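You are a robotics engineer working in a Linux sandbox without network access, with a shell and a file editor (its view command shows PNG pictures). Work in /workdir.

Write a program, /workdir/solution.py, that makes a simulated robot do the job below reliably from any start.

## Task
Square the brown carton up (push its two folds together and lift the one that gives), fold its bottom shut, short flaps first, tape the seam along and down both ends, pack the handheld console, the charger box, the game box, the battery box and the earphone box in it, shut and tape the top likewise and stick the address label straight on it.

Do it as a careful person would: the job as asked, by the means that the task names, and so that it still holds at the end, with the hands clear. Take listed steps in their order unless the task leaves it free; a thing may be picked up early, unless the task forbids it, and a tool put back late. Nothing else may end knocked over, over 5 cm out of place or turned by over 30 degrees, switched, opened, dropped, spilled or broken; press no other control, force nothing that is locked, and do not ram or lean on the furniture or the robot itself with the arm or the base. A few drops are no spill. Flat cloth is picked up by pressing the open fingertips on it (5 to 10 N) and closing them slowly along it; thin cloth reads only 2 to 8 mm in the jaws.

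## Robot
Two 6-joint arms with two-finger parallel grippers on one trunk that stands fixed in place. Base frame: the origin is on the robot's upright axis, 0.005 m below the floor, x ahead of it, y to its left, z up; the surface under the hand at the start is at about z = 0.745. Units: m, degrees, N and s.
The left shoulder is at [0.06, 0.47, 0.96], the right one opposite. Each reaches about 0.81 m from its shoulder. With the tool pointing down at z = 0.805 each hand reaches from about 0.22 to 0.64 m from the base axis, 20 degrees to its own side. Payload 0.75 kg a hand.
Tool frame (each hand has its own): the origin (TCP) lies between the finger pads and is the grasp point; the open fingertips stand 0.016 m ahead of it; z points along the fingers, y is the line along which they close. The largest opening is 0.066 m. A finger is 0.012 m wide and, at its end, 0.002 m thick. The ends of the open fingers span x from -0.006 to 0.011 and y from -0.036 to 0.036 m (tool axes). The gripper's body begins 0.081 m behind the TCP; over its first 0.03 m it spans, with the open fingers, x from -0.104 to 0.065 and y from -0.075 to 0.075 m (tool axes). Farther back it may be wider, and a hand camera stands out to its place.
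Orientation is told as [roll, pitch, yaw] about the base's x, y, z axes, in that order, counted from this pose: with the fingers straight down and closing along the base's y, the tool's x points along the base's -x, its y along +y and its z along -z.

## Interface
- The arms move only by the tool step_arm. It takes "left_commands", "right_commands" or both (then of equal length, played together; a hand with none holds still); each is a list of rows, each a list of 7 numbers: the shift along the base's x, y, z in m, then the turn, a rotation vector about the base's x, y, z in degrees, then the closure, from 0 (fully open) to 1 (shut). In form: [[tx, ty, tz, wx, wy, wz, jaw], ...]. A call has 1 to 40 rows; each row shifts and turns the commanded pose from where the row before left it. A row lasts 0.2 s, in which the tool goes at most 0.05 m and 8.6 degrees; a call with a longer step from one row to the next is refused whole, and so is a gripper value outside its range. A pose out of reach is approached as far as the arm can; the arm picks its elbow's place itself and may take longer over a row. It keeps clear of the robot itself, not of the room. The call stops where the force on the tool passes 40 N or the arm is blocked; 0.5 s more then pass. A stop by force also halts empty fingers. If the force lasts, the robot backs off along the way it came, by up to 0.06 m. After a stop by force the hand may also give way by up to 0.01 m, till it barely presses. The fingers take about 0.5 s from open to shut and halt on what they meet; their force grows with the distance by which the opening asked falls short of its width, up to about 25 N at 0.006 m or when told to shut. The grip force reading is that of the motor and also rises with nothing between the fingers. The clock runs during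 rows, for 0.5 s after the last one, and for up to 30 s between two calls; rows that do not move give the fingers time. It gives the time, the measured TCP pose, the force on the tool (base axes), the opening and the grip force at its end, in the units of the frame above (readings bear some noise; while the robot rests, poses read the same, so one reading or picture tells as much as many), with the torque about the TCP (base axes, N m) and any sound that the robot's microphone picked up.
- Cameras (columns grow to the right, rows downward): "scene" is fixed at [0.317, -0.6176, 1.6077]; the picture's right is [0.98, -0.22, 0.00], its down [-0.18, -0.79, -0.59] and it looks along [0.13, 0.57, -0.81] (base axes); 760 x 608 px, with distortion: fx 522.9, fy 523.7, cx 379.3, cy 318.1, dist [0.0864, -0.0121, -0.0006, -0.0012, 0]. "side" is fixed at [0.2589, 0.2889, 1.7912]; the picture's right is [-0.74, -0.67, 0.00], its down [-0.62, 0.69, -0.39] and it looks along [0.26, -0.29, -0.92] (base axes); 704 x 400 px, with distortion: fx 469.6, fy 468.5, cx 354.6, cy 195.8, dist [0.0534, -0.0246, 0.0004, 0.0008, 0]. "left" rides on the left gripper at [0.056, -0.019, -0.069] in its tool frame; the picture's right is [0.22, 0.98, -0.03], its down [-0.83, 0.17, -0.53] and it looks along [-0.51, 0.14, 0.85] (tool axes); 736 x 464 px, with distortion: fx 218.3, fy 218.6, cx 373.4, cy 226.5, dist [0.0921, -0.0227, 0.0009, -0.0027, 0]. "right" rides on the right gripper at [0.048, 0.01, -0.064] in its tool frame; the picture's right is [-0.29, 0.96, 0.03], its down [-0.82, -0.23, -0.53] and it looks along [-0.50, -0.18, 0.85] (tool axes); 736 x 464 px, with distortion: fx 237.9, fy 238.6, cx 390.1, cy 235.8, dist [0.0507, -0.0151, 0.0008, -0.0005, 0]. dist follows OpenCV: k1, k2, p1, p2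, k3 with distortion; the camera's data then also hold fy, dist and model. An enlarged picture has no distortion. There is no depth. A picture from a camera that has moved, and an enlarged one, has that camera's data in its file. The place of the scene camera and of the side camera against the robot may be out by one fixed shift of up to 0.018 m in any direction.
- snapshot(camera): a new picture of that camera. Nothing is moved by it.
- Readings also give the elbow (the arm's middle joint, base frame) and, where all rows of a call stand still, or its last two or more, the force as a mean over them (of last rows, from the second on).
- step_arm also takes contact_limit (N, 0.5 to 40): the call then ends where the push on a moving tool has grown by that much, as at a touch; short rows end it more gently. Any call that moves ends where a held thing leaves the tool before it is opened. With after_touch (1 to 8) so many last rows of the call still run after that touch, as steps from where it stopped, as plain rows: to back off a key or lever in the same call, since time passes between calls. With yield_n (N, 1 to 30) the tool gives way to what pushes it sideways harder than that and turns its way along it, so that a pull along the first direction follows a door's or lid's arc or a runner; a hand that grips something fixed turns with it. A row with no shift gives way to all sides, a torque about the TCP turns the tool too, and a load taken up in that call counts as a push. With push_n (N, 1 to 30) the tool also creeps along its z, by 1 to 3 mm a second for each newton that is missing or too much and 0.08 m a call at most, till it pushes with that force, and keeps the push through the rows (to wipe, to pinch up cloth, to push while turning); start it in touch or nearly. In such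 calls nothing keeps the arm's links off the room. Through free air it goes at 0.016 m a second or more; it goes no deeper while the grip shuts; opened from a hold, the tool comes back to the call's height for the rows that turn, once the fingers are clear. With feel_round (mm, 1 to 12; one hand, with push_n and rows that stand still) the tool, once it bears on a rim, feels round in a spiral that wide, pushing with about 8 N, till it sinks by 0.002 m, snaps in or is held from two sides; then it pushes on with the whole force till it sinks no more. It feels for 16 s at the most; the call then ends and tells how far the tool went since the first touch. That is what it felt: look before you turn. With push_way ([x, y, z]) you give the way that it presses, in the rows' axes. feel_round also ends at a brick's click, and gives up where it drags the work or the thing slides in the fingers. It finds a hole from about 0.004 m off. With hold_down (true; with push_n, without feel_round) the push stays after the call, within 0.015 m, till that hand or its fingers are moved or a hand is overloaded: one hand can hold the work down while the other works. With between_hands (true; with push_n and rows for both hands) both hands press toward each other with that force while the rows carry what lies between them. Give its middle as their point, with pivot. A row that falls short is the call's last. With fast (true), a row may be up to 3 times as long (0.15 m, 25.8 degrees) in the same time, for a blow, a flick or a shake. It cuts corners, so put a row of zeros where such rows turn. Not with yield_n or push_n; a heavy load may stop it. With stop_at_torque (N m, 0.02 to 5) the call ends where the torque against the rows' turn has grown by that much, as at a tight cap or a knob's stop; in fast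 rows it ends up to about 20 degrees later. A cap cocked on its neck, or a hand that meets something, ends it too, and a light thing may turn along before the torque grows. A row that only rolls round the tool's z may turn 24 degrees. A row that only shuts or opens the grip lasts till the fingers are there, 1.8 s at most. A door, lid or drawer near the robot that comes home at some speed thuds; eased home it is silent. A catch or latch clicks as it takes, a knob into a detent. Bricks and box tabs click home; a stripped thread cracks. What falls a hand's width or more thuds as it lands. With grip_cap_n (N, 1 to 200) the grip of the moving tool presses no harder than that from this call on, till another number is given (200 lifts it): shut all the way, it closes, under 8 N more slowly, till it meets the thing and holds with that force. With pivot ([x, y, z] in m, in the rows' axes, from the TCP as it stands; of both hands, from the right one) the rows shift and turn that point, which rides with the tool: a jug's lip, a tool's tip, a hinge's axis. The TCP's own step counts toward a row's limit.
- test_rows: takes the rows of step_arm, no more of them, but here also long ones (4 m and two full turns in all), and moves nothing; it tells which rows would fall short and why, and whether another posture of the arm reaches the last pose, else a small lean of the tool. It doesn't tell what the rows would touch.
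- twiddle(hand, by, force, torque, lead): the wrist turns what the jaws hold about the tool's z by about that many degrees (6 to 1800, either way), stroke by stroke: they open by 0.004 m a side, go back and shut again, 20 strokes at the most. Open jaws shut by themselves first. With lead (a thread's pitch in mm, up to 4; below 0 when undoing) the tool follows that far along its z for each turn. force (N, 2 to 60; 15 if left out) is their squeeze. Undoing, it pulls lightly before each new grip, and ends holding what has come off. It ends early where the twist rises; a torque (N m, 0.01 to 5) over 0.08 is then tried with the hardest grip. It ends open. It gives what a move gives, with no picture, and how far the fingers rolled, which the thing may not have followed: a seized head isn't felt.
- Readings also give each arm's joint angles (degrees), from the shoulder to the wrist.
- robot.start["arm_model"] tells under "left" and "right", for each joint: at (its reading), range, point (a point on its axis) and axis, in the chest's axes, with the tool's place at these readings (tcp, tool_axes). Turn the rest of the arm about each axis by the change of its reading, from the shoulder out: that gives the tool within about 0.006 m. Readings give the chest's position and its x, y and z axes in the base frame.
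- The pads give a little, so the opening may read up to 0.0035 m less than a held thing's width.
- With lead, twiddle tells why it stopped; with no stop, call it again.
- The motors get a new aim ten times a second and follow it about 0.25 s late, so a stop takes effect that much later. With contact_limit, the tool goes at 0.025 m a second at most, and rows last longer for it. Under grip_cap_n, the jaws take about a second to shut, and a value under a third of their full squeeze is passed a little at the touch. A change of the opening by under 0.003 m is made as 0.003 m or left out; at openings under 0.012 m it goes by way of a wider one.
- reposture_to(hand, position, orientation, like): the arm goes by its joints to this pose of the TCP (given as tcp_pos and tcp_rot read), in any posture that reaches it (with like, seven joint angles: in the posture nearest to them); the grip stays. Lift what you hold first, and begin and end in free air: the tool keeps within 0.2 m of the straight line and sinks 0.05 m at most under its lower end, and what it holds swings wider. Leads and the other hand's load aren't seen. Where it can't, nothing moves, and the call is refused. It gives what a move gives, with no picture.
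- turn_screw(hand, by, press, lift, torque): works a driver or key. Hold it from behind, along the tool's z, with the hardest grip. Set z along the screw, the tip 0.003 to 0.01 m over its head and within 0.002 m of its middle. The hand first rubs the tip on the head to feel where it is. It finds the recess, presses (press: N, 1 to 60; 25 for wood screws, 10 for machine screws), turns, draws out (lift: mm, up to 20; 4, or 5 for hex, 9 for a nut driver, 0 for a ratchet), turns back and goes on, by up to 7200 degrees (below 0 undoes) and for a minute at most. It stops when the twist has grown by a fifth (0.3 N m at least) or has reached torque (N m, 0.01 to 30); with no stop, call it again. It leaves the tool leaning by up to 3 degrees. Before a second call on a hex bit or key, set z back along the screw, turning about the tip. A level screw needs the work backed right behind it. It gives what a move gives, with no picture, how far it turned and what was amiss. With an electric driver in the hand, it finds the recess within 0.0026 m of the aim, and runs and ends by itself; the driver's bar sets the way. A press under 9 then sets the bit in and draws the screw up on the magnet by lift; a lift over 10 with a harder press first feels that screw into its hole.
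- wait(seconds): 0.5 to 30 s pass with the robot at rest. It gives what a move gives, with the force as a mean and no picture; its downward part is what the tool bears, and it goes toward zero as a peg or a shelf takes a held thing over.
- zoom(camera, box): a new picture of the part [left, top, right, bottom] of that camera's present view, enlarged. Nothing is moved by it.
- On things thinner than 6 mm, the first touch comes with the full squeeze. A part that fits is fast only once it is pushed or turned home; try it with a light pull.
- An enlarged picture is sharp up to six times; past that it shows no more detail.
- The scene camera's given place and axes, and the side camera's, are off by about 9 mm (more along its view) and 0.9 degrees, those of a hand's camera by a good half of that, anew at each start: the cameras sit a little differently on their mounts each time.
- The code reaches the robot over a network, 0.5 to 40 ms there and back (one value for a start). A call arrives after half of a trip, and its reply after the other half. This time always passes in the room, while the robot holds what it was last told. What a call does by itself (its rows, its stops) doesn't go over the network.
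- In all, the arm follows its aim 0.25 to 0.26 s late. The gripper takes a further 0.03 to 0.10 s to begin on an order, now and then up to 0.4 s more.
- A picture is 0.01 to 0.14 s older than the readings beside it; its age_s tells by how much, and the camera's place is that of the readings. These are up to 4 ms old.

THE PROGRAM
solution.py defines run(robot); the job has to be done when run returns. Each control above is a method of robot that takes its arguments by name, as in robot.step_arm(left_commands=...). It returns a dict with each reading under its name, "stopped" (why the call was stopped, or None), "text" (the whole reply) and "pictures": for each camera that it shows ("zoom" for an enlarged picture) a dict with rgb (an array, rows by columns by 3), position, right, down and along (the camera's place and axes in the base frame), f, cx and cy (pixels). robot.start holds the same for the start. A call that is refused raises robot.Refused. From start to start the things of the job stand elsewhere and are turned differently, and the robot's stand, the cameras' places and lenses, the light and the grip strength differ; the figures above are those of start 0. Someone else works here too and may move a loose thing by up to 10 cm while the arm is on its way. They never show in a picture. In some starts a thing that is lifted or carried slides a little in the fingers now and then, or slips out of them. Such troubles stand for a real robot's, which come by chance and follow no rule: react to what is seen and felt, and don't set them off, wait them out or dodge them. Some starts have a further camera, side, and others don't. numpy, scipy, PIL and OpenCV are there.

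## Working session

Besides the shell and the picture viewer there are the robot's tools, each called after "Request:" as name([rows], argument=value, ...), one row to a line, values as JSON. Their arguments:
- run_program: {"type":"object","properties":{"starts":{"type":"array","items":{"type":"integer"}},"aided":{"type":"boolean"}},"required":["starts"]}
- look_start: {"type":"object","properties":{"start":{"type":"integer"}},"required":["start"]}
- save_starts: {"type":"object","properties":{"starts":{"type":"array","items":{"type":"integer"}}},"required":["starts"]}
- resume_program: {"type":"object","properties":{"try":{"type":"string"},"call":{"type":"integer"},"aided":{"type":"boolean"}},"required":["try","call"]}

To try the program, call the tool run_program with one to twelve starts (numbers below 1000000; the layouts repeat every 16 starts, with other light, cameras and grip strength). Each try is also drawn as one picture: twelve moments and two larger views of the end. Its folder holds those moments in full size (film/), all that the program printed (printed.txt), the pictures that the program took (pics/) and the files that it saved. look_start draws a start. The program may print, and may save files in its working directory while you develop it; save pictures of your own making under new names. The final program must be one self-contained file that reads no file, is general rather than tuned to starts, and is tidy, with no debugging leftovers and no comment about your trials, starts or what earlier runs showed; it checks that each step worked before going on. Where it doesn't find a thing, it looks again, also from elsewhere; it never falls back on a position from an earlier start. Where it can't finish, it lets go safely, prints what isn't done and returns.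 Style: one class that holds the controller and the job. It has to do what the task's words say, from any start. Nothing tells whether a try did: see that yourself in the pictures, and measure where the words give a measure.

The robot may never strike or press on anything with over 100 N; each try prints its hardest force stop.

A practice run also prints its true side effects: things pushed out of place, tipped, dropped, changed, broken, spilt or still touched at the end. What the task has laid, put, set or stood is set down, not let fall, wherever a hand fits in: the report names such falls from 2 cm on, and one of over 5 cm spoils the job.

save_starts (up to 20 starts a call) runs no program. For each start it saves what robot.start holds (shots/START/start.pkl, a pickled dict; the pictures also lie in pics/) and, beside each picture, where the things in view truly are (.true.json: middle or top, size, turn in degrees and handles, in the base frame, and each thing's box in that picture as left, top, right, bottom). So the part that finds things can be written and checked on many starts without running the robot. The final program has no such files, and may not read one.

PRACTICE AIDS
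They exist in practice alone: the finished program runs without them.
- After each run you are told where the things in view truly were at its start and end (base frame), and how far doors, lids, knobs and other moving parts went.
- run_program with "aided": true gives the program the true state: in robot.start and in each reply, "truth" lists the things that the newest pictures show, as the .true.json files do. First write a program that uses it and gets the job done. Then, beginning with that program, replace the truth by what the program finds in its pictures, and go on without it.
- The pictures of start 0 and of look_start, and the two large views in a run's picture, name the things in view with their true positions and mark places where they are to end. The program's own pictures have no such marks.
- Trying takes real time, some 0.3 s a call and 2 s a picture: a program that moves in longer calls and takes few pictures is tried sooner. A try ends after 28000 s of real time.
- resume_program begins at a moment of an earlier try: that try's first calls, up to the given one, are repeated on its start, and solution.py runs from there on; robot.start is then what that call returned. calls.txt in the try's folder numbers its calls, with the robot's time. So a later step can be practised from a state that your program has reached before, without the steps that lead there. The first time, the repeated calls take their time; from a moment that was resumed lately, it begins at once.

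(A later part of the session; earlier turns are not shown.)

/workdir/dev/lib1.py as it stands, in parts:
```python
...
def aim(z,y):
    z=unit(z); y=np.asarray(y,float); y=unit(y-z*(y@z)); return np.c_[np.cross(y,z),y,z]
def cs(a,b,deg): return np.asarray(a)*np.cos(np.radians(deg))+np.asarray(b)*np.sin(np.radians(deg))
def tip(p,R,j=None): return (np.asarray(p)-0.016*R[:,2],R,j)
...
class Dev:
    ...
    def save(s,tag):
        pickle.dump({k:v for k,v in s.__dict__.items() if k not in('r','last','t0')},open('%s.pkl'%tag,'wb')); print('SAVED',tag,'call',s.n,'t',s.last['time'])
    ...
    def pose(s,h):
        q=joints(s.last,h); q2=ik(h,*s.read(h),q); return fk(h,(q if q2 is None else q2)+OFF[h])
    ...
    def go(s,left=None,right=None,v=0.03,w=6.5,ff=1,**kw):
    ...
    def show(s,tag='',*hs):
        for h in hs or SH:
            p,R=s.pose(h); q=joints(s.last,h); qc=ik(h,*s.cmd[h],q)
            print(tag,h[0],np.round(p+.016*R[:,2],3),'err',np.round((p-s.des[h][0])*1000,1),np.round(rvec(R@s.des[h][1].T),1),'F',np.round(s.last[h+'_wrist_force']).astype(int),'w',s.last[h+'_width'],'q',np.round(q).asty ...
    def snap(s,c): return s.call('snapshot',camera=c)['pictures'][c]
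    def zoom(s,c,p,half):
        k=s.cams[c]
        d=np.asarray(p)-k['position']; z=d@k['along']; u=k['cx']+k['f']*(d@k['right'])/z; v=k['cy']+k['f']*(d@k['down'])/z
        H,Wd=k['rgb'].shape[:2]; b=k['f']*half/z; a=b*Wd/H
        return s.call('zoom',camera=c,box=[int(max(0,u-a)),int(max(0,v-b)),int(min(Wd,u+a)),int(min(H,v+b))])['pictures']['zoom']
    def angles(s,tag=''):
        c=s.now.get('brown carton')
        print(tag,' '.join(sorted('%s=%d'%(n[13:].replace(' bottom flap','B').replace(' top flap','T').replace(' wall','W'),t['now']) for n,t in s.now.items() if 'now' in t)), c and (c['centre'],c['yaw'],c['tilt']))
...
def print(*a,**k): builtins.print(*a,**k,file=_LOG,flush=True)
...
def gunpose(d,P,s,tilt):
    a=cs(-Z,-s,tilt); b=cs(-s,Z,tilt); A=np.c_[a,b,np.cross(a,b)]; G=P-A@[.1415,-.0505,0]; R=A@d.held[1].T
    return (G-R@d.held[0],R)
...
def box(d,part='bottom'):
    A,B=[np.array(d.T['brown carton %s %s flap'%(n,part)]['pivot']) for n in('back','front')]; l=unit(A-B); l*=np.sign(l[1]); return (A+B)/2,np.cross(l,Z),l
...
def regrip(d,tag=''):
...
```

View /workdir/tmp/m.png

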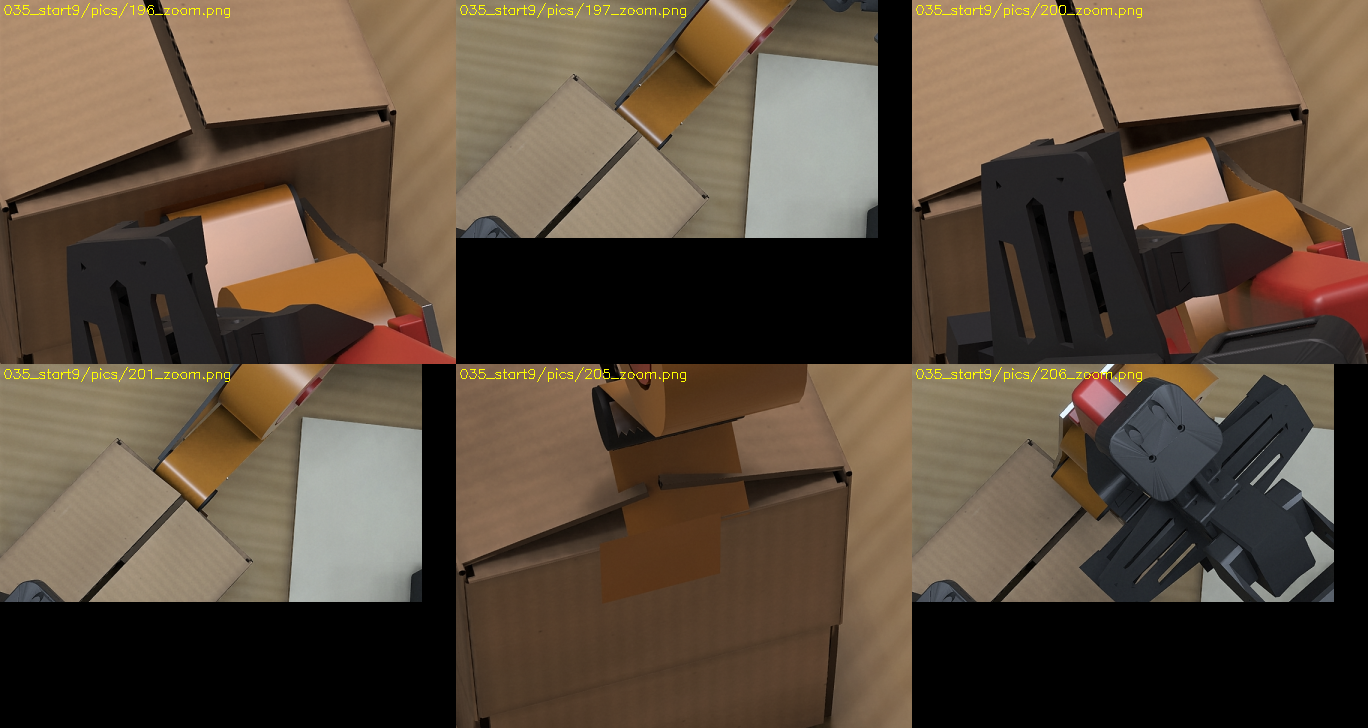

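```bash
cd /workdir; ls; ls dev tools runs | head -120
```

```text
dev
pics
runs
shots
solution.py
start0
tmp
tools
dev:
e1.py
e10.py
e11.py
e12.py
e13.py
e14.py
e15.py
e16.py
e17.py
e18.py
e19.py
e2.py
e20.py
e21.py
e22.py
e23.py
e24.py
e3.py
e4.py
e5.py
e6.py
e7.py
e8.py
e9.py
kin.py
lib0.py
lib1.py

runs:
002_start0
003_start9
004_start8
004_start9
005_start9
006_start9
007_start9
008_start9
009_start9
010_start9
011_start9
012_start9
013_start8
014_start8
015_start8
016_start8
017_start8
018_start8
019_start9
020_start9
021_start9
022_start9
023_start9
024_start9
025_start9
026_start9
027_start9
028_start9
029_start9
030_start9
031_start9
032_start3
032_start8
032_start9
033_start9
034_start9
035_start9
036_start9

tools:
ba.py
base.py
dry.py
fit.py
last.sh
mont.py
sfm.py
```

```bash
cd /workdir; cat dev/lib1.py; cat dev/e24.py
```

```text
import numpy as np, json, time, pickle, cv2
from scipy.spatial.transform import Rotation as Rot
np.set_printoptions(precision=4, suppress=True, linewidth=200)
DOWN=np.diag([-1.,1,-1]); X,Y,Z=np.eye(3)
def unit(v): v=np.asarray(v,float); return v/np.linalg.norm(v)
def rot(ax,deg): return Rot.from_rotvec(unit(ax)*np.radians(deg)).as_matrix()
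def rvec(R): return np.degrees(Rot.from_matrix(R).as_rotvec())
def rmat(v): return Rot.from_rotvec(np.radians(v)).as_matrix()
def aim(z,y):
    z=unit(z); y=np.asarray(y,float); y=unit(y-z*(y@z)); return np.c_[np.cross(y,z),y,z]
def cs(a,b,deg): return np.asarray(a)*np.cos(np.radians(deg))+np.asarray(b)*np.sin(np.radians(deg))
def tip(p,R,j=None): return (np.asarray(p)-0.016*R[:,2],R,j)
exec(open('/workdir/dev/kin.py').read())
FR=np.array([.15,.95,.42,.18,.2,.27])
GIVE=np.array([.35,.216,.25,.65,.4,3])
def sag(q):
    h='right'; p,R,e,w=fk(h,q,True); A=Rz(q[0])@Ry(q[1]+q[2]); c=w+.09*R[:,2]; t=lambda r,a:np.cross(r,-Z)@a
    return np.array([0,2*t(c-SH[h],A[:,1])+2.5*t(e-SH[h],A[:,1]),1.5*t(c-e,A[:,1]),3*t(c-w,A[:,2]),1.5*t(c-w,A@Rz(q[3])@Y),0])
OFF=dict(left=np.array([.34,-.02,-.23,-.5,1.92,1.9]),right=np.array([1.22,.03,.09,-3.47,.5,-1.14]))
class Dev:
    def __init__(s,robot,resume=None):
        s.r=robot; s.last=robot.start; s.t0=time.time(); s.F={h:np.zeros(3) for h in SH}
        if resume:
            s.__dict__.update(pickle.load(open('/workdir/runs/%s.pkl'%resume,'rb')))
        else:
            s.cmd={}; s.des={}; s.jaw={}; s.T={}; s.fs={}; s.bias={}; s.q={}; s.n=0; s.cams=dict(robot.start['pictures']); s.cam0={h:s.pose(h) for h in SH}
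            for h in SH:
                s.jaw[h]=0.; s.sync(h); s.bias[h]=np.zeros(6)
                p,R=fk(h,s.q[h]-OFF[h]-sag(s.q[h])); s.cmd[h]=(p,DOWN)
        s.note(robot.start)
    def save(s,tag):
        pickle.dump({k:v for k,v in s.__dict__.items() if k not in('r','last','t0')},open('%s.pkl'%tag,'wb')); print('SAVED',tag,'call',s.n,'t',s.last['time'])
    def call(s,name,**kw):
        r=getattr(s.r,name)(**kw); s.n+=1; s.note(r)
        if 'left_tcp_pos' in r: s.last=r
        return r
    def sync(s,h):
        s.F[h]=np.zeros(3); s.cmd[h]=s.read(h); s.des[h]=s.pose(h); s.q[h]=joints(s.last,h)+OFF[h]; s.fs[h]=np.clip(sag(s.q[h])/FR,-1,1)
    def note(s,r):
        for t in r.get('truth') or []: s.T[t['name']]=t
        s.now={t['name']:t for t in r.get('truth') or []}
    def pose(s,h):
        q=joints(s.last,h); q2=ik(h,*s.read(h),q); return fk(h,(q if q2 is None else q2)+OFF[h])
    def read(s,h):
        return np.array(s.last[h+'_tcp_pos']),Rot.from_euler('xyz',s.last[h+'_tcp_rot'],degrees=True).as_matrix()@DOWN
    def anchor(s,h):
        p,R=s.pose(h); q=joints(s.last,h); q2=ik(h,p,R,q); q=q if q2 is None else q2
        pa,Ra=fk(h,q-OFF[h]-sag(q)+FR*s.fs[h]+GIVE*(jac(h,q)[:3].T@s.F[h])); s.bias[h]=np.r_[s.cmd[h][0]-pa,rvec(s.cmd[h][1]@Ra.T)]; s.q[h]=q
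    def settle(s,*hs,n=1):
        for i in range(n):
            for h in hs: s.anchor(h)
            s.go(**{h:[(None,None)]*2 for h in hs})
    def go(s,left=None,right=None,v=0.03,w=6.5,ff=1,**kw):
        W={h:(x if isinstance(x,list) else [x]) for h,x in (('left',left),('right',right)) if x is not None}
        n=max(len(x) for x in W.values()); rows={h:[] for h in W}
        for i in range(n):
            seg={};k=1
            for h,x in W.items():
                p,R,j,F=(tuple(x[i])+(None,)*3)[:4] if i<len(x) else (None,)*4
                F0=s.F[h]; s.F[h]=F0 if F is None else F*np.ones(3)
                p0,R0=s.des[h]; p=p0 if p is None else np.array(p,float); R=R0 if R is None else R
                if j is not None: s.jaw[h]=j
                seg[h]=(p0,R0,p-p0,rvec(R@R0.T),F0); s.des[h]=(p,R); k=max(k,int(np.linalg.norm(s.F[h]-F0)/4))
                k=max(k,int(np.ceil(max(np.linalg.norm(seg[h][2])/v,np.linalg.norm(seg[h][3])/w)-1e-9)))
            for a in range(1,k+1):
                st={}
                for h in W:
                    p0,R0,dp,dr,F0=seg[h]; p,R=p0+dp*a/k,rmat(dr*a/k)@R0; q=ik(h,p,R)
                    if q is None or (q<LO).any() or (q>HI).any() or q[4]<12 or np.abs(q-s.q[h]).max()>40: raise RuntimeError('unreachable %s %s %s'%(h,p,q))
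                    if ff: s.fs[h]=np.clip(s.fs[h]+(q-s.q[h])/.08,-1,1)
                    s.q[h]=q
                    F=F0+(s.F[h]-F0)*a/k; p,R=fk(h,q-OFF[h]-sag(q)+FR*s.fs[h]+(GIVE*(jac(h,q)[:3].T@F) if F.any() else 0)); p=p+s.bias[h][:3]; R=rmat(s.bias[h][3:])@R
                    st[h]=np.r_[p-s.cmd[h][0],rvec(R@s.cmd[h][1].T)]; s.cmd[h]=(p,R)
                m=int(max(1,*[np.ceil(max(np.linalg.norm(x[:3])/.0499,np.linalg.norm(x[3:])/8.55)) for x in st.values()]))
                for h in W: rows[h]+=[list(map(float,st[h]/m))+[float(s.jaw[h])]]*m
        N=len(next(iter(rows.values())))
        for a in range(0,N,40):
            s.call('step_arm',**{h+'_commands':rows[h][a:a+40] for h in W},**kw)
            extra=[l for l in s.last['text'].split('\n') if not l.startswith(('time','left_','right_','chest','left joints','right joints','stops so'))]
            if extra: print('  !!',extra)
            if s.last['stopped']:
                for h in W: s.sync(h)
                return False
        return True
    def show(s,tag='',*hs):
        for h in hs or SH:
            p,R=s.pose(h); q=joints(s.last,h); qc=ik(h,*s.cmd[h],q)
            print(tag,h[0],np.round(p+.016*R[:,2],3),'err',np.round((p-s.des[h][0])*1000,1),np.round(rvec(R@s.des[h][1].T),1),'F',np.round(s.last[h+'_wrist_force']).astype(int),'w',s.last[h+'_width'],'q',np.round(q).astype(int))
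    def snap(s,c): return s.call('snapshot',camera=c)['pictures'][c]
    def zoom(s,c,p,half):
        k=s.cams[c]
        d=np.asarray(p)-k['position']; z=d@k['along']; u=k['cx']+k['f']*(d@k['right'])/z; v=k['cy']+k['f']*(d@k['down'])/z
        H,Wd=k['rgb'].shape[:2]; b=k['f']*half/z; a=b*Wd/H
        return s.call('zoom',camera=c,box=[int(max(0,u-a)),int(max(0,v-b)),int(min(Wd,u+a)),int(min(H,v+b))])['pictures']['zoom']
    def angles(s,tag=''):
        c=s.now.get('brown carton')
        print(tag,' '.join(sorted('%s=%d'%(n[13:].replace(' bottom flap','B').replace(' top flap','T').replace(' wall','W'),t['now']) for n,t in s.now.items() if 'now' in t)), c and (c['centre'],c['yaw'],c['tilt']))
import builtins
_LOG=open('log.txt','w')
def print(*a,**k): builtins.print(*a,**k,file=_LOG,flush=True)
def frame(d):
    c=d.T['brown carton']; a=np.radians(c['yaw']); u=np.array([np.cos(a),np.sin(a),0]); f=np.cross(Z,u)  # u: to the right, f: away
    C=np.array(c['centre']); C[2]=d.z0
    return C,u,f
def wall(d):
    for n in ('left','right','back'):
        t=d.now.get('brown carton %s wall'%n)
        if t: return 180-t['now'] if n=='back' else t['now']
def campose(d,h,eye,target,up=Z):
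    k=d.cams[h]; p0=d.cam0[h]
    Rc=p0[1].T@np.c_[k['right'],k['down'],k['along']]; pc=p0[1].T@(k['position']-p0[0])
    a=unit(np.asarray(target)-eye); A=aim(a,np.cross(up,a)); B=aim(Rc[:,2],Y); R=A@B.T
    return (np.asarray(eye)-R@pc,R)
def hzoom(d,h,P,half):
    k=d.cams[h]; p0=d.cam0[h]; p,R=d.pose(h); Rc=R@p0[1].T@np.c_[k['right'],k['down'],k['along']]; pc=p+R@p0[1].T@(k['position']-p0[0])
    c=Rc.T@(P-pc); u=k['cx']+k['f']*c[0]/c[2]; v=k['cy']+k['f']*c[1]/c[2]; b=k['f']*half/c[2]; a=b*1.58
    return d.call('zoom',camera=h,box=[int(max(0,u-a)),int(max(0,v-b)),int(min(736,u+a)),int(min(464,v+b))])['pictures']['zoom']
def gun(d,tag=''):
    g=d.now.get('red tape gun'); print(tag,'gun',g and (g['centre'],g['yaw'],g['tilt'],g.get('handles')),'w',d.last['right_width'],d.last['right_finger_force'],'F',d.last['right_wrist_force'],d.last['right_moment'])
def gunpose(d,P,s,tilt):
    a=cs(-Z,-s,tilt); b=cs(-s,Z,tilt); A=np.c_[a,b,np.cross(a,b)]; G=P-A@[.1415,-.0505,0]; R=A@d.held[1].T
    return (G-R@d.held[0],R)
def branch(h,pose,sign):
    q=ik(h,*pose[:2]); w=lambda x:(x+180)%360-180
    return q if sign>0 else np.array([*q[:3],w(q[3]+180),-q[4],w(q[5]+180)])
def viaq(d,h,q1,step=6):
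    q0=d.q[h]; n=int(np.abs(q1-q0).max()/step)+1
    return [fk(h,q0+(q1-q0)*i/n) for i in range(1,n+1)]

def swing(d,h,*poses,v=.04,w=7.):
    out=[]; p0=d.des[h][0]; q0=d.q[h]
    for P in poses:
        q1=ik(h,*P[:2])
        if q1 is None: raise RuntimeError('unreachable %s %s'%(h,P[0]))
        n=int(max(np.abs(q1-q0)[3:].max()/w,np.linalg.norm(P[0]-p0)/v))+1
        for i in range(1,n+1):
            q=q0+(q1-q0)*i/n; p=p0+(P[0]-p0)*i/n
            for _ in range(6):
                J=jac(h,q)[:3,:3]; q[:3]+=np.degrees(np.linalg.solve(J.T@J+1e-4*np.eye(3),J.T@(p-fk(h,q)[0]))); q[2]=max(q[2],16)
            out.append(fk(h,q)+tuple(P[2:]))
        out[-1]=tuple(P); p0,q0=P[0],q1
    return out
def fly(d,left=None,right=None):
    return d.go(**{h:swing(d,h,*(x if isinstance(x,list) else [x])) for h,x in (('left',left),('right',right)) if x is not None},v=.045,w=8.4)
def parts(d):
    for n,t in d.now.items():
        if 'carton' in n: print('   ',n[6:],{k:v for k,v in t.items() if k in('centre','yaw','tilt','now','pivot','axis','top')})
def clamp(M,e,rho,half,F,beta=25,j=0):
    y=cs(np.cross(Z,e),Z,rho); dn=np.cross(y,e)
    return dict(left=tip(M-half*e,aim(cs(e,dn,beta),y),j)+(F*e,),right=tip(M+half*e,aim(cs(-e,dn,beta),-y),j)+(-F*e,))
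def seq(L): return {h:[x[h] for x in L] for h in L[0]}
def notch(h,Hg,e,a,r=.055,back=0.,tau=None,gap=.002):
    """upper fingertip on the flap at angle a, lower one just outside the wall"""
    T=r*cs(Z,e,a)-.003*cs(e,-Z,a); ins=T@e+gap
    if tau is None: tau=max(35,np.degrees(np.arccos(np.clip(ins/.068,.26,1))))
    z=cs(-Z,e,tau); up=cs(e,Z,tau); R=aim(z,up if h=='right' else -up)
    return tip(Hg+T-.034*up-back*e,R,0)
def across(Hg,e,a,r=.058,tau=60,j=0):
    T=r*cs(Z,e,a)-.005*cs(e,-Z,a); return tip(Hg+T,aim(cs(-Z,e,tau),np.cross(Z,e)),j)
def along(h,Hg,e,a,r=.055,tau=25):
    T=r*cs(Z,e,a)-.002*cs(e,-Z,a); return tip(Hg+T,aim(cs(-Z,e,tau),e if h=='right' else -e),1)
def box(d,part='bottom'):
    A,B=[np.array(d.T['brown carton %s %s flap'%(n,part)]['pivot']) for n in('back','front')]; l=unit(A-B); l*=np.sign(l[1]); return (A+B)/2,np.cross(l,Z),l
def walls(M,l,half,F=0,tau=28):
    return {h:tip(M+g*half*l,aim(cs(-Z,-g*l,tau),np.cross(Z,-g*l)),0)+(-g*F*l,) for h,g in(('left',1),('right',-1))}
def regrip(d,tag=''):
    g=d.now.get('red tape gun')
    if not g: return
    p,R=d.pose('right'); G=R.T@(g['centre']-p); H=R.T@(g['handles'][0]-p)
    if not hasattr(d,'held0'): d.held0=d.held
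    A=d.held0[1]; r=Rot.align_vectors([H-G],[A@[-.094,-.0172,0]])[0]; d.held=(G,r.as_matrix()@A)
    P=p+R@(G+d.held[1]@[.1415,-.0505,0]); M,e,l=box(d); B=np.c_[e,l,Z]
    print(tag,'slip(abc)',np.round(A.T@r.as_rotvec(degrees=True),1),'roller',np.round((P-M)@B*1e3),'F',np.round(d.last['right_wrist_force']@B),'w',d.last['right_width'],'box',M,round(np.degrees(np.arctan2(e[1],e[0]))),[d.T['brown carton %s bottom flap'%n]['now'] for n in('back','front')],[n for n in d.now if 'tape' in n and 'gun' not in n])
def run(robot):
    d=Dev(robot,'029_start9/b'); M,e,l=box(d); W=M-.03*Z
    fly(d,**walls(W+.06*Z,l,.11)); d.go(**walls(W,l,.095)); d.go(**walls(W,l,.0785,5),v=.01)
    M=np.r_[.385,.0,M[2]]; e=Rz(-40)@X; l=np.cross(Z,e); W1=M-.03*Z
    d.go(**seq([walls(W1+(W-W1)*a/37,Rz(a)@l,.0785,5) for a in np.linspace(37,0,10)]),w=4); d.angles(); d.go(**walls(W1,l,.095)); d.go(left=tip(W1+.095*l+.1*Z-.03*e,aim(-Z+.3*e-.1*l,e)),right=walls(W1+.1*Z,l,.1)['right']); M,e,l=box(d); print(M,e)
    R=aim(cs(-Z,e,35),l); Q=M-.04*e
    G=np.array([.45,-.258,.777]); a=Rz(-1)@X; b=np.cross(Z,a); RG=aim(cs(-Z,a,33),-b); P=G-.030*a-.017*b-.024*Z
    fly(d,left=tip(Q+.08*Z,R),right=[tip(P+.2*Z,RG,.5),tip(P-.07*RG[:,2],RG)]); d.settle('left','right')
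    d.go(left=[tip(Q+.03*Z,R),tip(Q+.006*Z,R)+(-14*Z,)],right=tip(P,RG),v=.012); d.angles(); d.show(); d.snap('side'); gun(d)
    d.go(right=[(None,None,1)]*4); gun(d); p,R=d.pose('right'); d.held=(R.T@(G-p),R.T@np.c_[a,b,Z])
    d.go(right=[(p+.02*Z,None,None,5*Z),(p+.2*Z,None)],v=.02); d.snap('side'); regrip(d); d.show('','right'); d.save('a')
    fly(d,right=[gunpose(d,M+.165*e+.03*Z,-e,-20),gunpose(d,M+.15*e-.05*Z,-e,-45)]); d.settle('right'); d.show(); d.snap('side'); regrip(d)
    def to(u,h,t,F=0*Z,pic=0):
        d.go(right=gunpose(d,M+u*e+h*Z,-e,t)+(None,5*Z+F),v=.008,w=4); held=d.held
        if pic: d.zoom('scene',M+.06*e,.12); d.zoom('side',M+.06*e,.14)
        regrip(d,(u,h,t))
        if F.any(): d.held=held
    to(.135,-.055,-45); d.save('b'); to(.125,-.055,-45,-2*e); to(.125,-.055,-45,-4*e); to(.125,-.055,-45,-6*e)
    to(.125,-.035,-45,-6*e); to(.125,-.015,-42,-6*e); to(.125,0,-38,-6*e); to(.121,.009,-30,-4*e-5*Z); to(.11,.014,-20,-8*Z); to(.09,.014,0,-8*Z);  to(.07,.014,10,-8*Z,1); d.save('c')
    d.go(left=tip(Q+.03*Z,R)+(0,),v=.01); d.angles()
    R=aim(-Z-.65*l+.45*e,l); Q=M+.06*l
    d.go(left=[tip(Q+.04*Z-.03*e,R,1),tip(Q+.02*Z,R)]); d.go(left=tip(Q+.005*Z,R)+(-12*Z,),v=.01); regrip(d); d.save('d')
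    to(0,.014,15,-8*Z); to(-.06,.014,20,-8*Z); to(-.11,.014,30,-8*Z,1); d.save('e')
```

```bash
cd /workdir; cat dev/kin.py; cat tools/dry.py; cat tools/last.sh; cat runs/036_start9/log.txt; cat runs/035_start9/log.txt; cat dev/e23.py
```

```text
SH={'left':np.array([.06,.47,.96]),'right':np.array([.06,-.47,.96])}
SG={'left':np.array([-1,1,1,-1,1,-1.]),'right':np.ones(6)}
LO=np.array([-175,-104,2,-175,-105,-175.]); HI=np.array([175,70,178,175,126,175.])
def Rz(a): c,s=np.cos(np.radians(a)),np.sin(np.radians(a)); return np.array([[c,-s,0],[s,c,0],[0,0,1]])
def Ry(a): c,s=np.cos(np.radians(a)),np.sin(np.radians(a)); return np.array([[c,0,s],[0,1,0],[-s,0,c]])
def fk(h,q,full=False):
    A=Rz(q[0])@Ry(q[1]); e=SH[h]+A@[.06,0,.3]; B=A@Ry(q[2]); w=e+.3*B[:,2]; R=B@Rz(q[3])@Ry(q[4])@Rz(q[5])
    return (w+.1997*R[:,2],R,e,w) if full else (w+.1997*R[:,2],R)
def ik(h,p,R,near=None):
    w=p-.1997*R[:,2]-SH[h]; r=np.hypot(w[0],w[1]); D=np.linalg.norm(w); a=np.hypot(.06,.3); o=np.degrees(np.arctan2(.06,.3))
    c=(D*D-a*a-.09)/(2*a*.3)
    if c>1: return None
    b=np.arccos(c); q0=np.degrees(np.arctan2(w[1],w[0])); q1=np.degrees(np.arctan2(r,w[2])-np.arctan2(.3*np.sin(b),a+.3*np.cos(b)))-o; q2=np.degrees(b)+o
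    M=(Rz(q0)@Ry(q1+q2)).T@R
    q4=np.degrees(np.arccos(np.clip(M[2,2],-1,1))); q3=np.degrees(np.arctan2(M[1,2],M[0,2])); q5=np.degrees(np.arctan2(M[2,1],-M[2,0]))
    A=np.array([q0,q1,q2,q3,q4,q5]); wrap=lambda x:(x+180)%360-180
    B=np.array([q0,q1,q2,wrap(q3+180),-q4,wrap(q5+180)])
    if near is None: return A
    return min((A,B),key=lambda x:np.abs(x-near).sum())
def joints(r,h): return np.array(r[h+'_joint angles'])[[0,1,3,4,5,6]]*SG[h]
def jac(h,q):
    p,R=fk(h,q); J=np.zeros((6,6))
    for i in range(6):
        dq=np.array(q,float); dq[i]+=1e-3; p2,R2=fk(h,dq); J[:3,i]=(p2-p)/np.radians(1e-3); J[3:,i]=rvec(R2@R.T)/1e-3
    return J
"""kinematic dry run of solution.py: dry.py start [resume pkl]"""
import sys,os,glob,runpy
exec(open('/workdir/tools/base.py').read())
st=pickle.load(open(f'/workdir/shots/{sys.argv[1]}/start.pkl','rb'))
T={t['name']:t for f in glob.glob(f'/workdir/shots/{sys.argv[1]}/pics/*.true.json') for t in json.load(open(f))['things']}
class R:
    class Refused(Exception): pass
    def __init__(s):
        s.P={h:(np.array(st[h+'_tcp_pos']),DOWN) for h in SH}; s.q={h:joints(st,h) for h in SH}; s.t=0; s.w={h:.066 for h in SH}
        if len(sys.argv)>2:
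            D=pickle.load(open('/workdir/runs/%s.pkl'%sys.argv[2],'rb')); s.P=dict(D['cmd']); s.q=dict(D['q']); T.update(D['T'])
        s.start=s.out()
    def out(s):
        r=dict(st); r['truth']=list(T.values()); r['time']=s.t; r['pictures']=dict(st['pictures'],zoom=st['pictures']['scene'])
        for h in SH:
            p,R=s.P[h]; q=ik(h,p,R,s.q[h]); s.q[h]=s.q[h] if q is None else q
            r[h+'_tcp_pos']=list(p); r[h+'_tcp_rot']=list(Rot.from_matrix(R@DOWN).as_euler('xyz',degrees=True)); r[h+'_joint angles']=list(np.insert(s.q[h]*SG[h],2,0)); r[h+'_width']=s.w[h]
        return r
    def step_arm(s,**k):
        for h in SH:
            rows=k.get(h+'_commands') or []
            for x in rows: s.P[h]=(s.P[h][0]+x[:3],rmat(x[3:6])@s.P[h][1]); s.w[h]=.066*(1-x[6]); q=ik(h,*s.P[h],s.q[h]); s.q[h]=s.q[h] if q is None else q
            if rows: n=len(rows)
        s.t+=.2*n+.5; return s.out()
    def __getattr__(s,n): return lambda **k:s.out()
os.chdir('/workdir/tmp'); r=R(); runpy.run_path('/workdir/solution.py')['run'](r); print('dry ok, %.0f s'%r.t)
#!/bin/bash
# usage: last.sh cols scale [pattern]  -> prints log, montage of pics in tmp/m.png
cd /workdir; R=${RUN:-$(ls -dt runs/* | head -1)}; echo $R; cat $R/log.txt
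python3 tools/mont.py tmp/m.png $1 $2 $(ls $R/pics/*.png | grep -v /000_ | grep -E "${3:-.}")
 backB=48 backT=0 backW=90 frontB=51 frontT=0 leftB=87 leftW=89 rightB=87 ([0.375, -0.083, 0.867], -40.0, 90)
[ 0.4225 -0.027   0.917 ] [ 0.7661 -0.6427  0.    ]
 backB=90 backW=90 frontB=90 leftB=90 leftW=89 ([0.373, -0.085, 0.867], -40.0, 90)
 l [ 0.391 -0.     0.925] err [-0.9  1.2  1.6] [-0.2 -0.4 -0.2] F [ 2 -4 23] w 0.0648 q [-59  24  88  19  34 -32]
 r [ 0.422 -0.273  0.758] err [1.9 1.2 4.5] [ 0.1 -0.4  0.1] F [-12  -4  14] w 0.033 q [ 38  25 129 -88  20 -52]
 gun ([0.45, -0.258, 0.777], -1.0, 0, [[0.356, -0.274, 0.777]]) w 0.033 0.0 F [-12.1, -4.4, 13.5] [-0.87, 0.24, -0.43]
 gun ([0.451, -0.255, 0.777], -2.0, 0, [[0.357, -0.269, 0.777]]) w 0.022 24.0 F [-10.2, -2.8, 16.2] [-1.08, 0.7, -0.67]
 slip(abc) [-3.  16.2  0.8] roller [ 312. -107.    8.] F [ 1.  0. -9.] w 0.022 box [ 0.4225 -0.0265  0.917 ] -40 [90.3, 90.3] []
 r [ 0.425 -0.275  0.955] err [ 2.2 -2.  -2.7] [-0.6  0.3 -0.2] F [ 1  0 -9] w 0.022 q [  38   -3  117  -28   43 -120]
SAVED a call 136 t 248.1
 slip(abc) [-0.7  4.1  0.6] roller [148.  21. -44.] F [-7. -8. -4.] w 0.0217 box [ 0.4365 -0.0325  0.917 ] -38 [90.3, 90.3] []
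 backB=90 backW=90 frontB=90 leftB=90 leftW=89 rightB=90 rightW=89 ([0.361, -0.069, 0.89], -38.0, 90)
  !! ['stopped in row 6 (right hand): the force on the tool passed its limit at 40 N (the readings are from after the stop); the commanded pose is now the measured one']
(0.145, -0.05, -45) slip(abc) [-0.8  4.1  1.4] roller [ 153.   -5. -100.] F [-5. -7. -5.] w 0.0217 box [ 0.3985 -0.001   0.939 ] -38 [87.2, 87.5] []
       r [ 0.635 -0.184  0.934] err [0. 0. 0.] [0. 0. 0.] F [-8 -2 -5] w 0.0217 q [  9  50  54  68  67 -36]
(0.135, -0.05, -45) slip(abc) [-0.8  4.6  1.3] roller [143.   9. -46.] F [10.  7. -6.] w 0.0217 box [ 0.3985 -0.0015  0.939 ] -38 [86.5, 86.8] []
       r [ 0.629 -0.171  0.994] err [ 8.  -1.7  5.9] [ 0.3 -1.2 -0.8] F [12  0 -6] w 0.0217 q [ 10  44  55  68  66 -35]
SAVED a call 147 t 260.5
(0.125, -0.05, -45) slip(abc) [-0.8  4.3  2.1] roller [143.   6. -44.] F [19. 10. -1.] w 0.0217 box [ 0.3985 -0.0015  0.939 ] -38 [86.5, 86.8] []
       r [ 0.623 -0.17   1.001] err [10.3 -7.8 13.2] [ 0.3 -2.9 -0.9] F [21 -4 -1] w 0.0217 q [ 10  41  58  68  66 -37]
  !! ['heard: rip']
(0.125, -0.05, -45) slip(abc) [-0.8  4.5  2.8] roller [126.   9. -24.] F [ 9.  7. -5.] w 0.022 box [ 0.3975 -0.001   0.917 ] -38 [77.3, 78.4] []
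       r [ 0.613 -0.155  1.001] err [ 0.8  8.  12.9] [ 0.4 -2.4  0.8] F [11  0 -5] w 0.022 q [ 12  41  58  69  66 -36]
(0.125, -0.05, -45) slip(abc) [-0.8  4.1  3.4] roller [126.   7. -26.] F [ 7.  2. -7.] w 0.022 box [ 0.3975 -0.0015  0.917 ] -38 [77.2, 78.3] []
       r [ 0.612 -0.155  1.   ] err [ 0.1  8.  12.2] [ 0.4 -2.4  1. ] F [ 6 -3 -7] w 0.022 q [ 12  41  58  68  66 -36]
(0.125, -0.05, -45) slip(abc) [-0.8  4.2  4.9] roller [127.   6. -29.] F [ 8.  1. -6.] w 0.0225 box [ 0.3975 -0.001   0.917 ] -38 [77.2, 78.3] []
       r [ 0.61  -0.153  1.   ] err [-2.2 10.  12. ] [ 0.4 -2.3  1.5] F [ 7 -4 -6] w 0.0225 q [ 12  41  58  68  66 -36]
SAVED b call 153 t 263.7
(0.125, -0.03, -45) slip(abc) [-0.8  4.6  7.1] roller [126.   7. -22.] F [ 7.  0. -9.] w 0.023 box [ 0.3975 -0.0005  0.917 ] -38 [77.2, 78.3] []
       r [ 0.608 -0.147  1.014] err [-4.3 15.3  6.1] [-0.  -2.3  2.4] F [ 5 -4 -9] w 0.023 q [ 13  41  55  67  68 -34]
  !! ['heard: rip']
(0.125, -0.01, -45) slip(abc) [-0.7  3.9  5.7] roller [118.   6.   8.] F [ 5. -0. -6.] w 0.023 box [ 0.397  -0.0005  0.917 ] -38 [77.5, 78.3] []
       r [ 0.607 -0.146  1.038] err [-4.9 16.5  9.5] [ 0.3 -1.6  1.9] F [ 4 -3 -6] w 0.023 q [ 13  40  52  66  69 -29]
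(0.14, 0.01, -20) slip(abc) [-0.8  4.4  2.8] roller [142.   4.  34.] F [ 2.  3. -6.] w 0.022 box [ 0.397  -0.0005  0.917 ] -38 [77.1, 78.2] []
       r [ 0.583 -0.134  1.106] err [3.  3.8 6.1] [0.6 0.1 0.6] F [ 4  1 -6] w 0.022 q [ 20  28  55  45  61 -27]
(0.1, 0.03, 15) slip(abc) [-0.8  4.6  1.5] roller [98.  7. 54.] F [ 2.  9. -3.] w 0.0217 box [ 0.397  -0.0005  0.917 ] -38 [77.1, 78.2] []
       r [ 0.471 -0.044  1.15 ] err [2.9 5.4 7.3] [0.6 0.6 1.2] F [ 7  6 -3] w 0.0217 q [47 13 68 -4 46 -6]
def run(robot):
    d=Dev(robot,'033_start9/b'); d.snap('side'); regrip(d); M,e,l=box(d)
    d.go(left=(d.des['left'][0]-.05*e,None),v=.008); d.angles(); M,e,l=box(d)
    def to(u,h,t,F=0*Z,pic=0):
        d.go(right=gunpose(d,M+u*e+h*Z,-e,t)+(None,5*Z+F),v=.008,w=4); held=d.held
        if pic: d.zoom('scene',M+.11*e-.03*Z,.07); d.zoom('side',M+.13*e,.1)
        regrip(d,(u,h,t)); d.show('      ','right')
        if F.any(): d.held=held
    to(.145,-.05,-45); d.settle('right'); to(.135,-.05,-45); d.save('a'); to(.125,-.05,-45,-3*e); to(.125,-.05,-45,-6*e); to(.125,-.05,-45,-9*e); to(.125,-.05,-45,-12*e,1); d.save('b')
    to(.125,-.03,-45,-12*e); to(.125,-.01,-45,-12*e,1); to(.14,.01,-20,-.1*e); to(.1,.03,15,-.1*Z,1)
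```

View /workdir/start0/pics/000_scene.png

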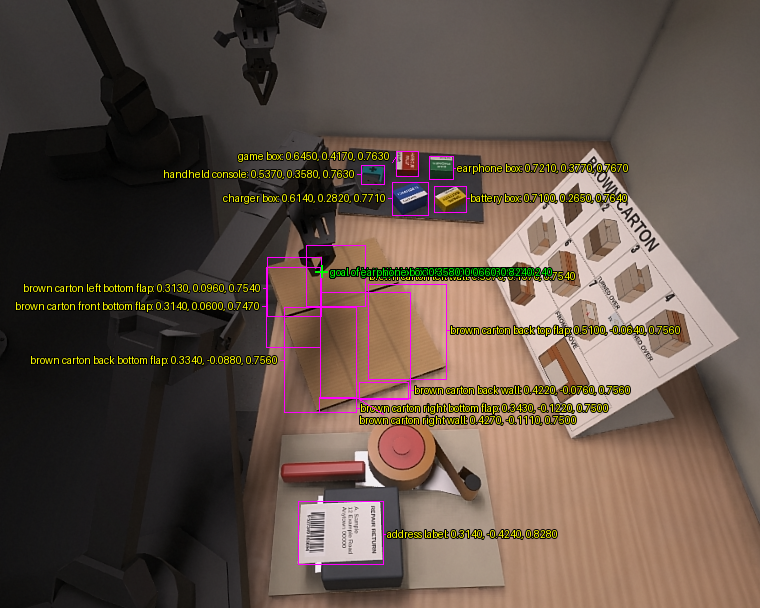

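```bash
cd /workdir; cat > dev/e25.py <<'E'
def run(robot):
    d=Dev(robot,'035_start9/b'); d.snap('side'); regrip(d); M,e,l=box(d); d.show()
    R=aim(cs(-Z,e,35),l); Q=M-.04*e
    p,R0=d.pose('left'); Q=p+.016*R0[:,2]; Q[2]=M[2]; print('Q',(Q-M)@e,(Q-M)@l)
    d.go(left=[tip(Q+.006*Z,R)+(-14*Z,)],v=.012); d.snap('side'); d.angles(); regrip(d)
    def to(u,h,t,F=0*Z,pic=0):
        d.go(right=gunpose(d,M+u*e+h*Z,-e,t)+(None,5*Z+F),v=.008,w=4); held=d.held
        if pic: d.zoom('scene',M+.0*e,.16); d.zoom('side',M+.0*e,.18)
        regrip(d,(u,h,t)); d.show('      ','right')
        if F.any(): d.held=held
    to(.125,-.035,-45,-6*e); to(.125,-.015,-42,-6*e); to(.125,0,-38,-6*e); to(.121,.009,-30,-4*e-5*Z); to(.11,.014,-20,-8*Z); to(.09,.014,0,-8*Z);  to(.07,.014,10,-8*Z,1); d.save('c')
    d.go(left=tip(Q+.03*Z,R)+(0,),v=.01); d.angles()
    R=aim(-Z-.65*l+.45*e,l); Q=M+.06*l
    d.go(left=[tip(Q+.04*Z-.03*e,R,1),tip(Q+.02*Z,R)]); d.go(left=tip(Q+.005*Z,R)+(-12*Z,),v=.01); regrip(d); d.save('d')
    to(0,.014,15,-8*Z); to(-.06,.014,20,-8*Z); to(-.11,.014,30,-8*Z,1); d.save('e')
E
cat dev/lib1.py dev/e25.py > solution.py; python3 tools/dry.py 9 035_start9/b
```

```text
Traceback (most recent call last):
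  File "/workdir/tools/dry.py", line 26, in <module>
    os.chdir('/workdir/tmp'); r=R(); runpy.run_path('/workdir/solution.py')['run'](r); print('dry ok, %.0f s'%r.t)
                                     ~~~~~~~~~~~~~~~~~~~~~~~~~~~~~~~~~~~~~~~~~~~~~^^^
  File "/workdir/solution.py", line 188, in run
    to(0,.014,15,-8*Z); to(-.06,.014,20,-8*Z); to(-.11,.014,30,-8*Z,1); d.save('e')
                                               ~~^^^^^^^^^^^^^^^^^^^^^
  File "/workdir/solution.py", line 180, in to
    d.go(right=gunpose(d,M+u*e+h*Z,-e,t)+(None,5*Z+F),v=.008,w=4); held=d.held
    ~~~~^^^^^^^^^^^^^^^^^^^^^^^^^^^^^^^^^^^^^^^^^^^^^^^^^^^^^^^^^
  File "/workdir/solution.py", line 69, in go
    if q is None or (q<LO).any() or (q>HI).any() or q[4]<12 or np.abs(q-s.q[h]).max()>40: raise RuntimeError('unreachable %s %s %s'%(h,p,q))
                                                                                          ^^^^^^^^^^^^^^^^^^^^^^^^^^^^^^^^^^^^^^^^^^^^^^^^^^
RuntimeError: unreachable right [0.131  0.1782 0.9573] [100.9817  72.0717  16.2192 -76.198   84.9302  16.0068]
```

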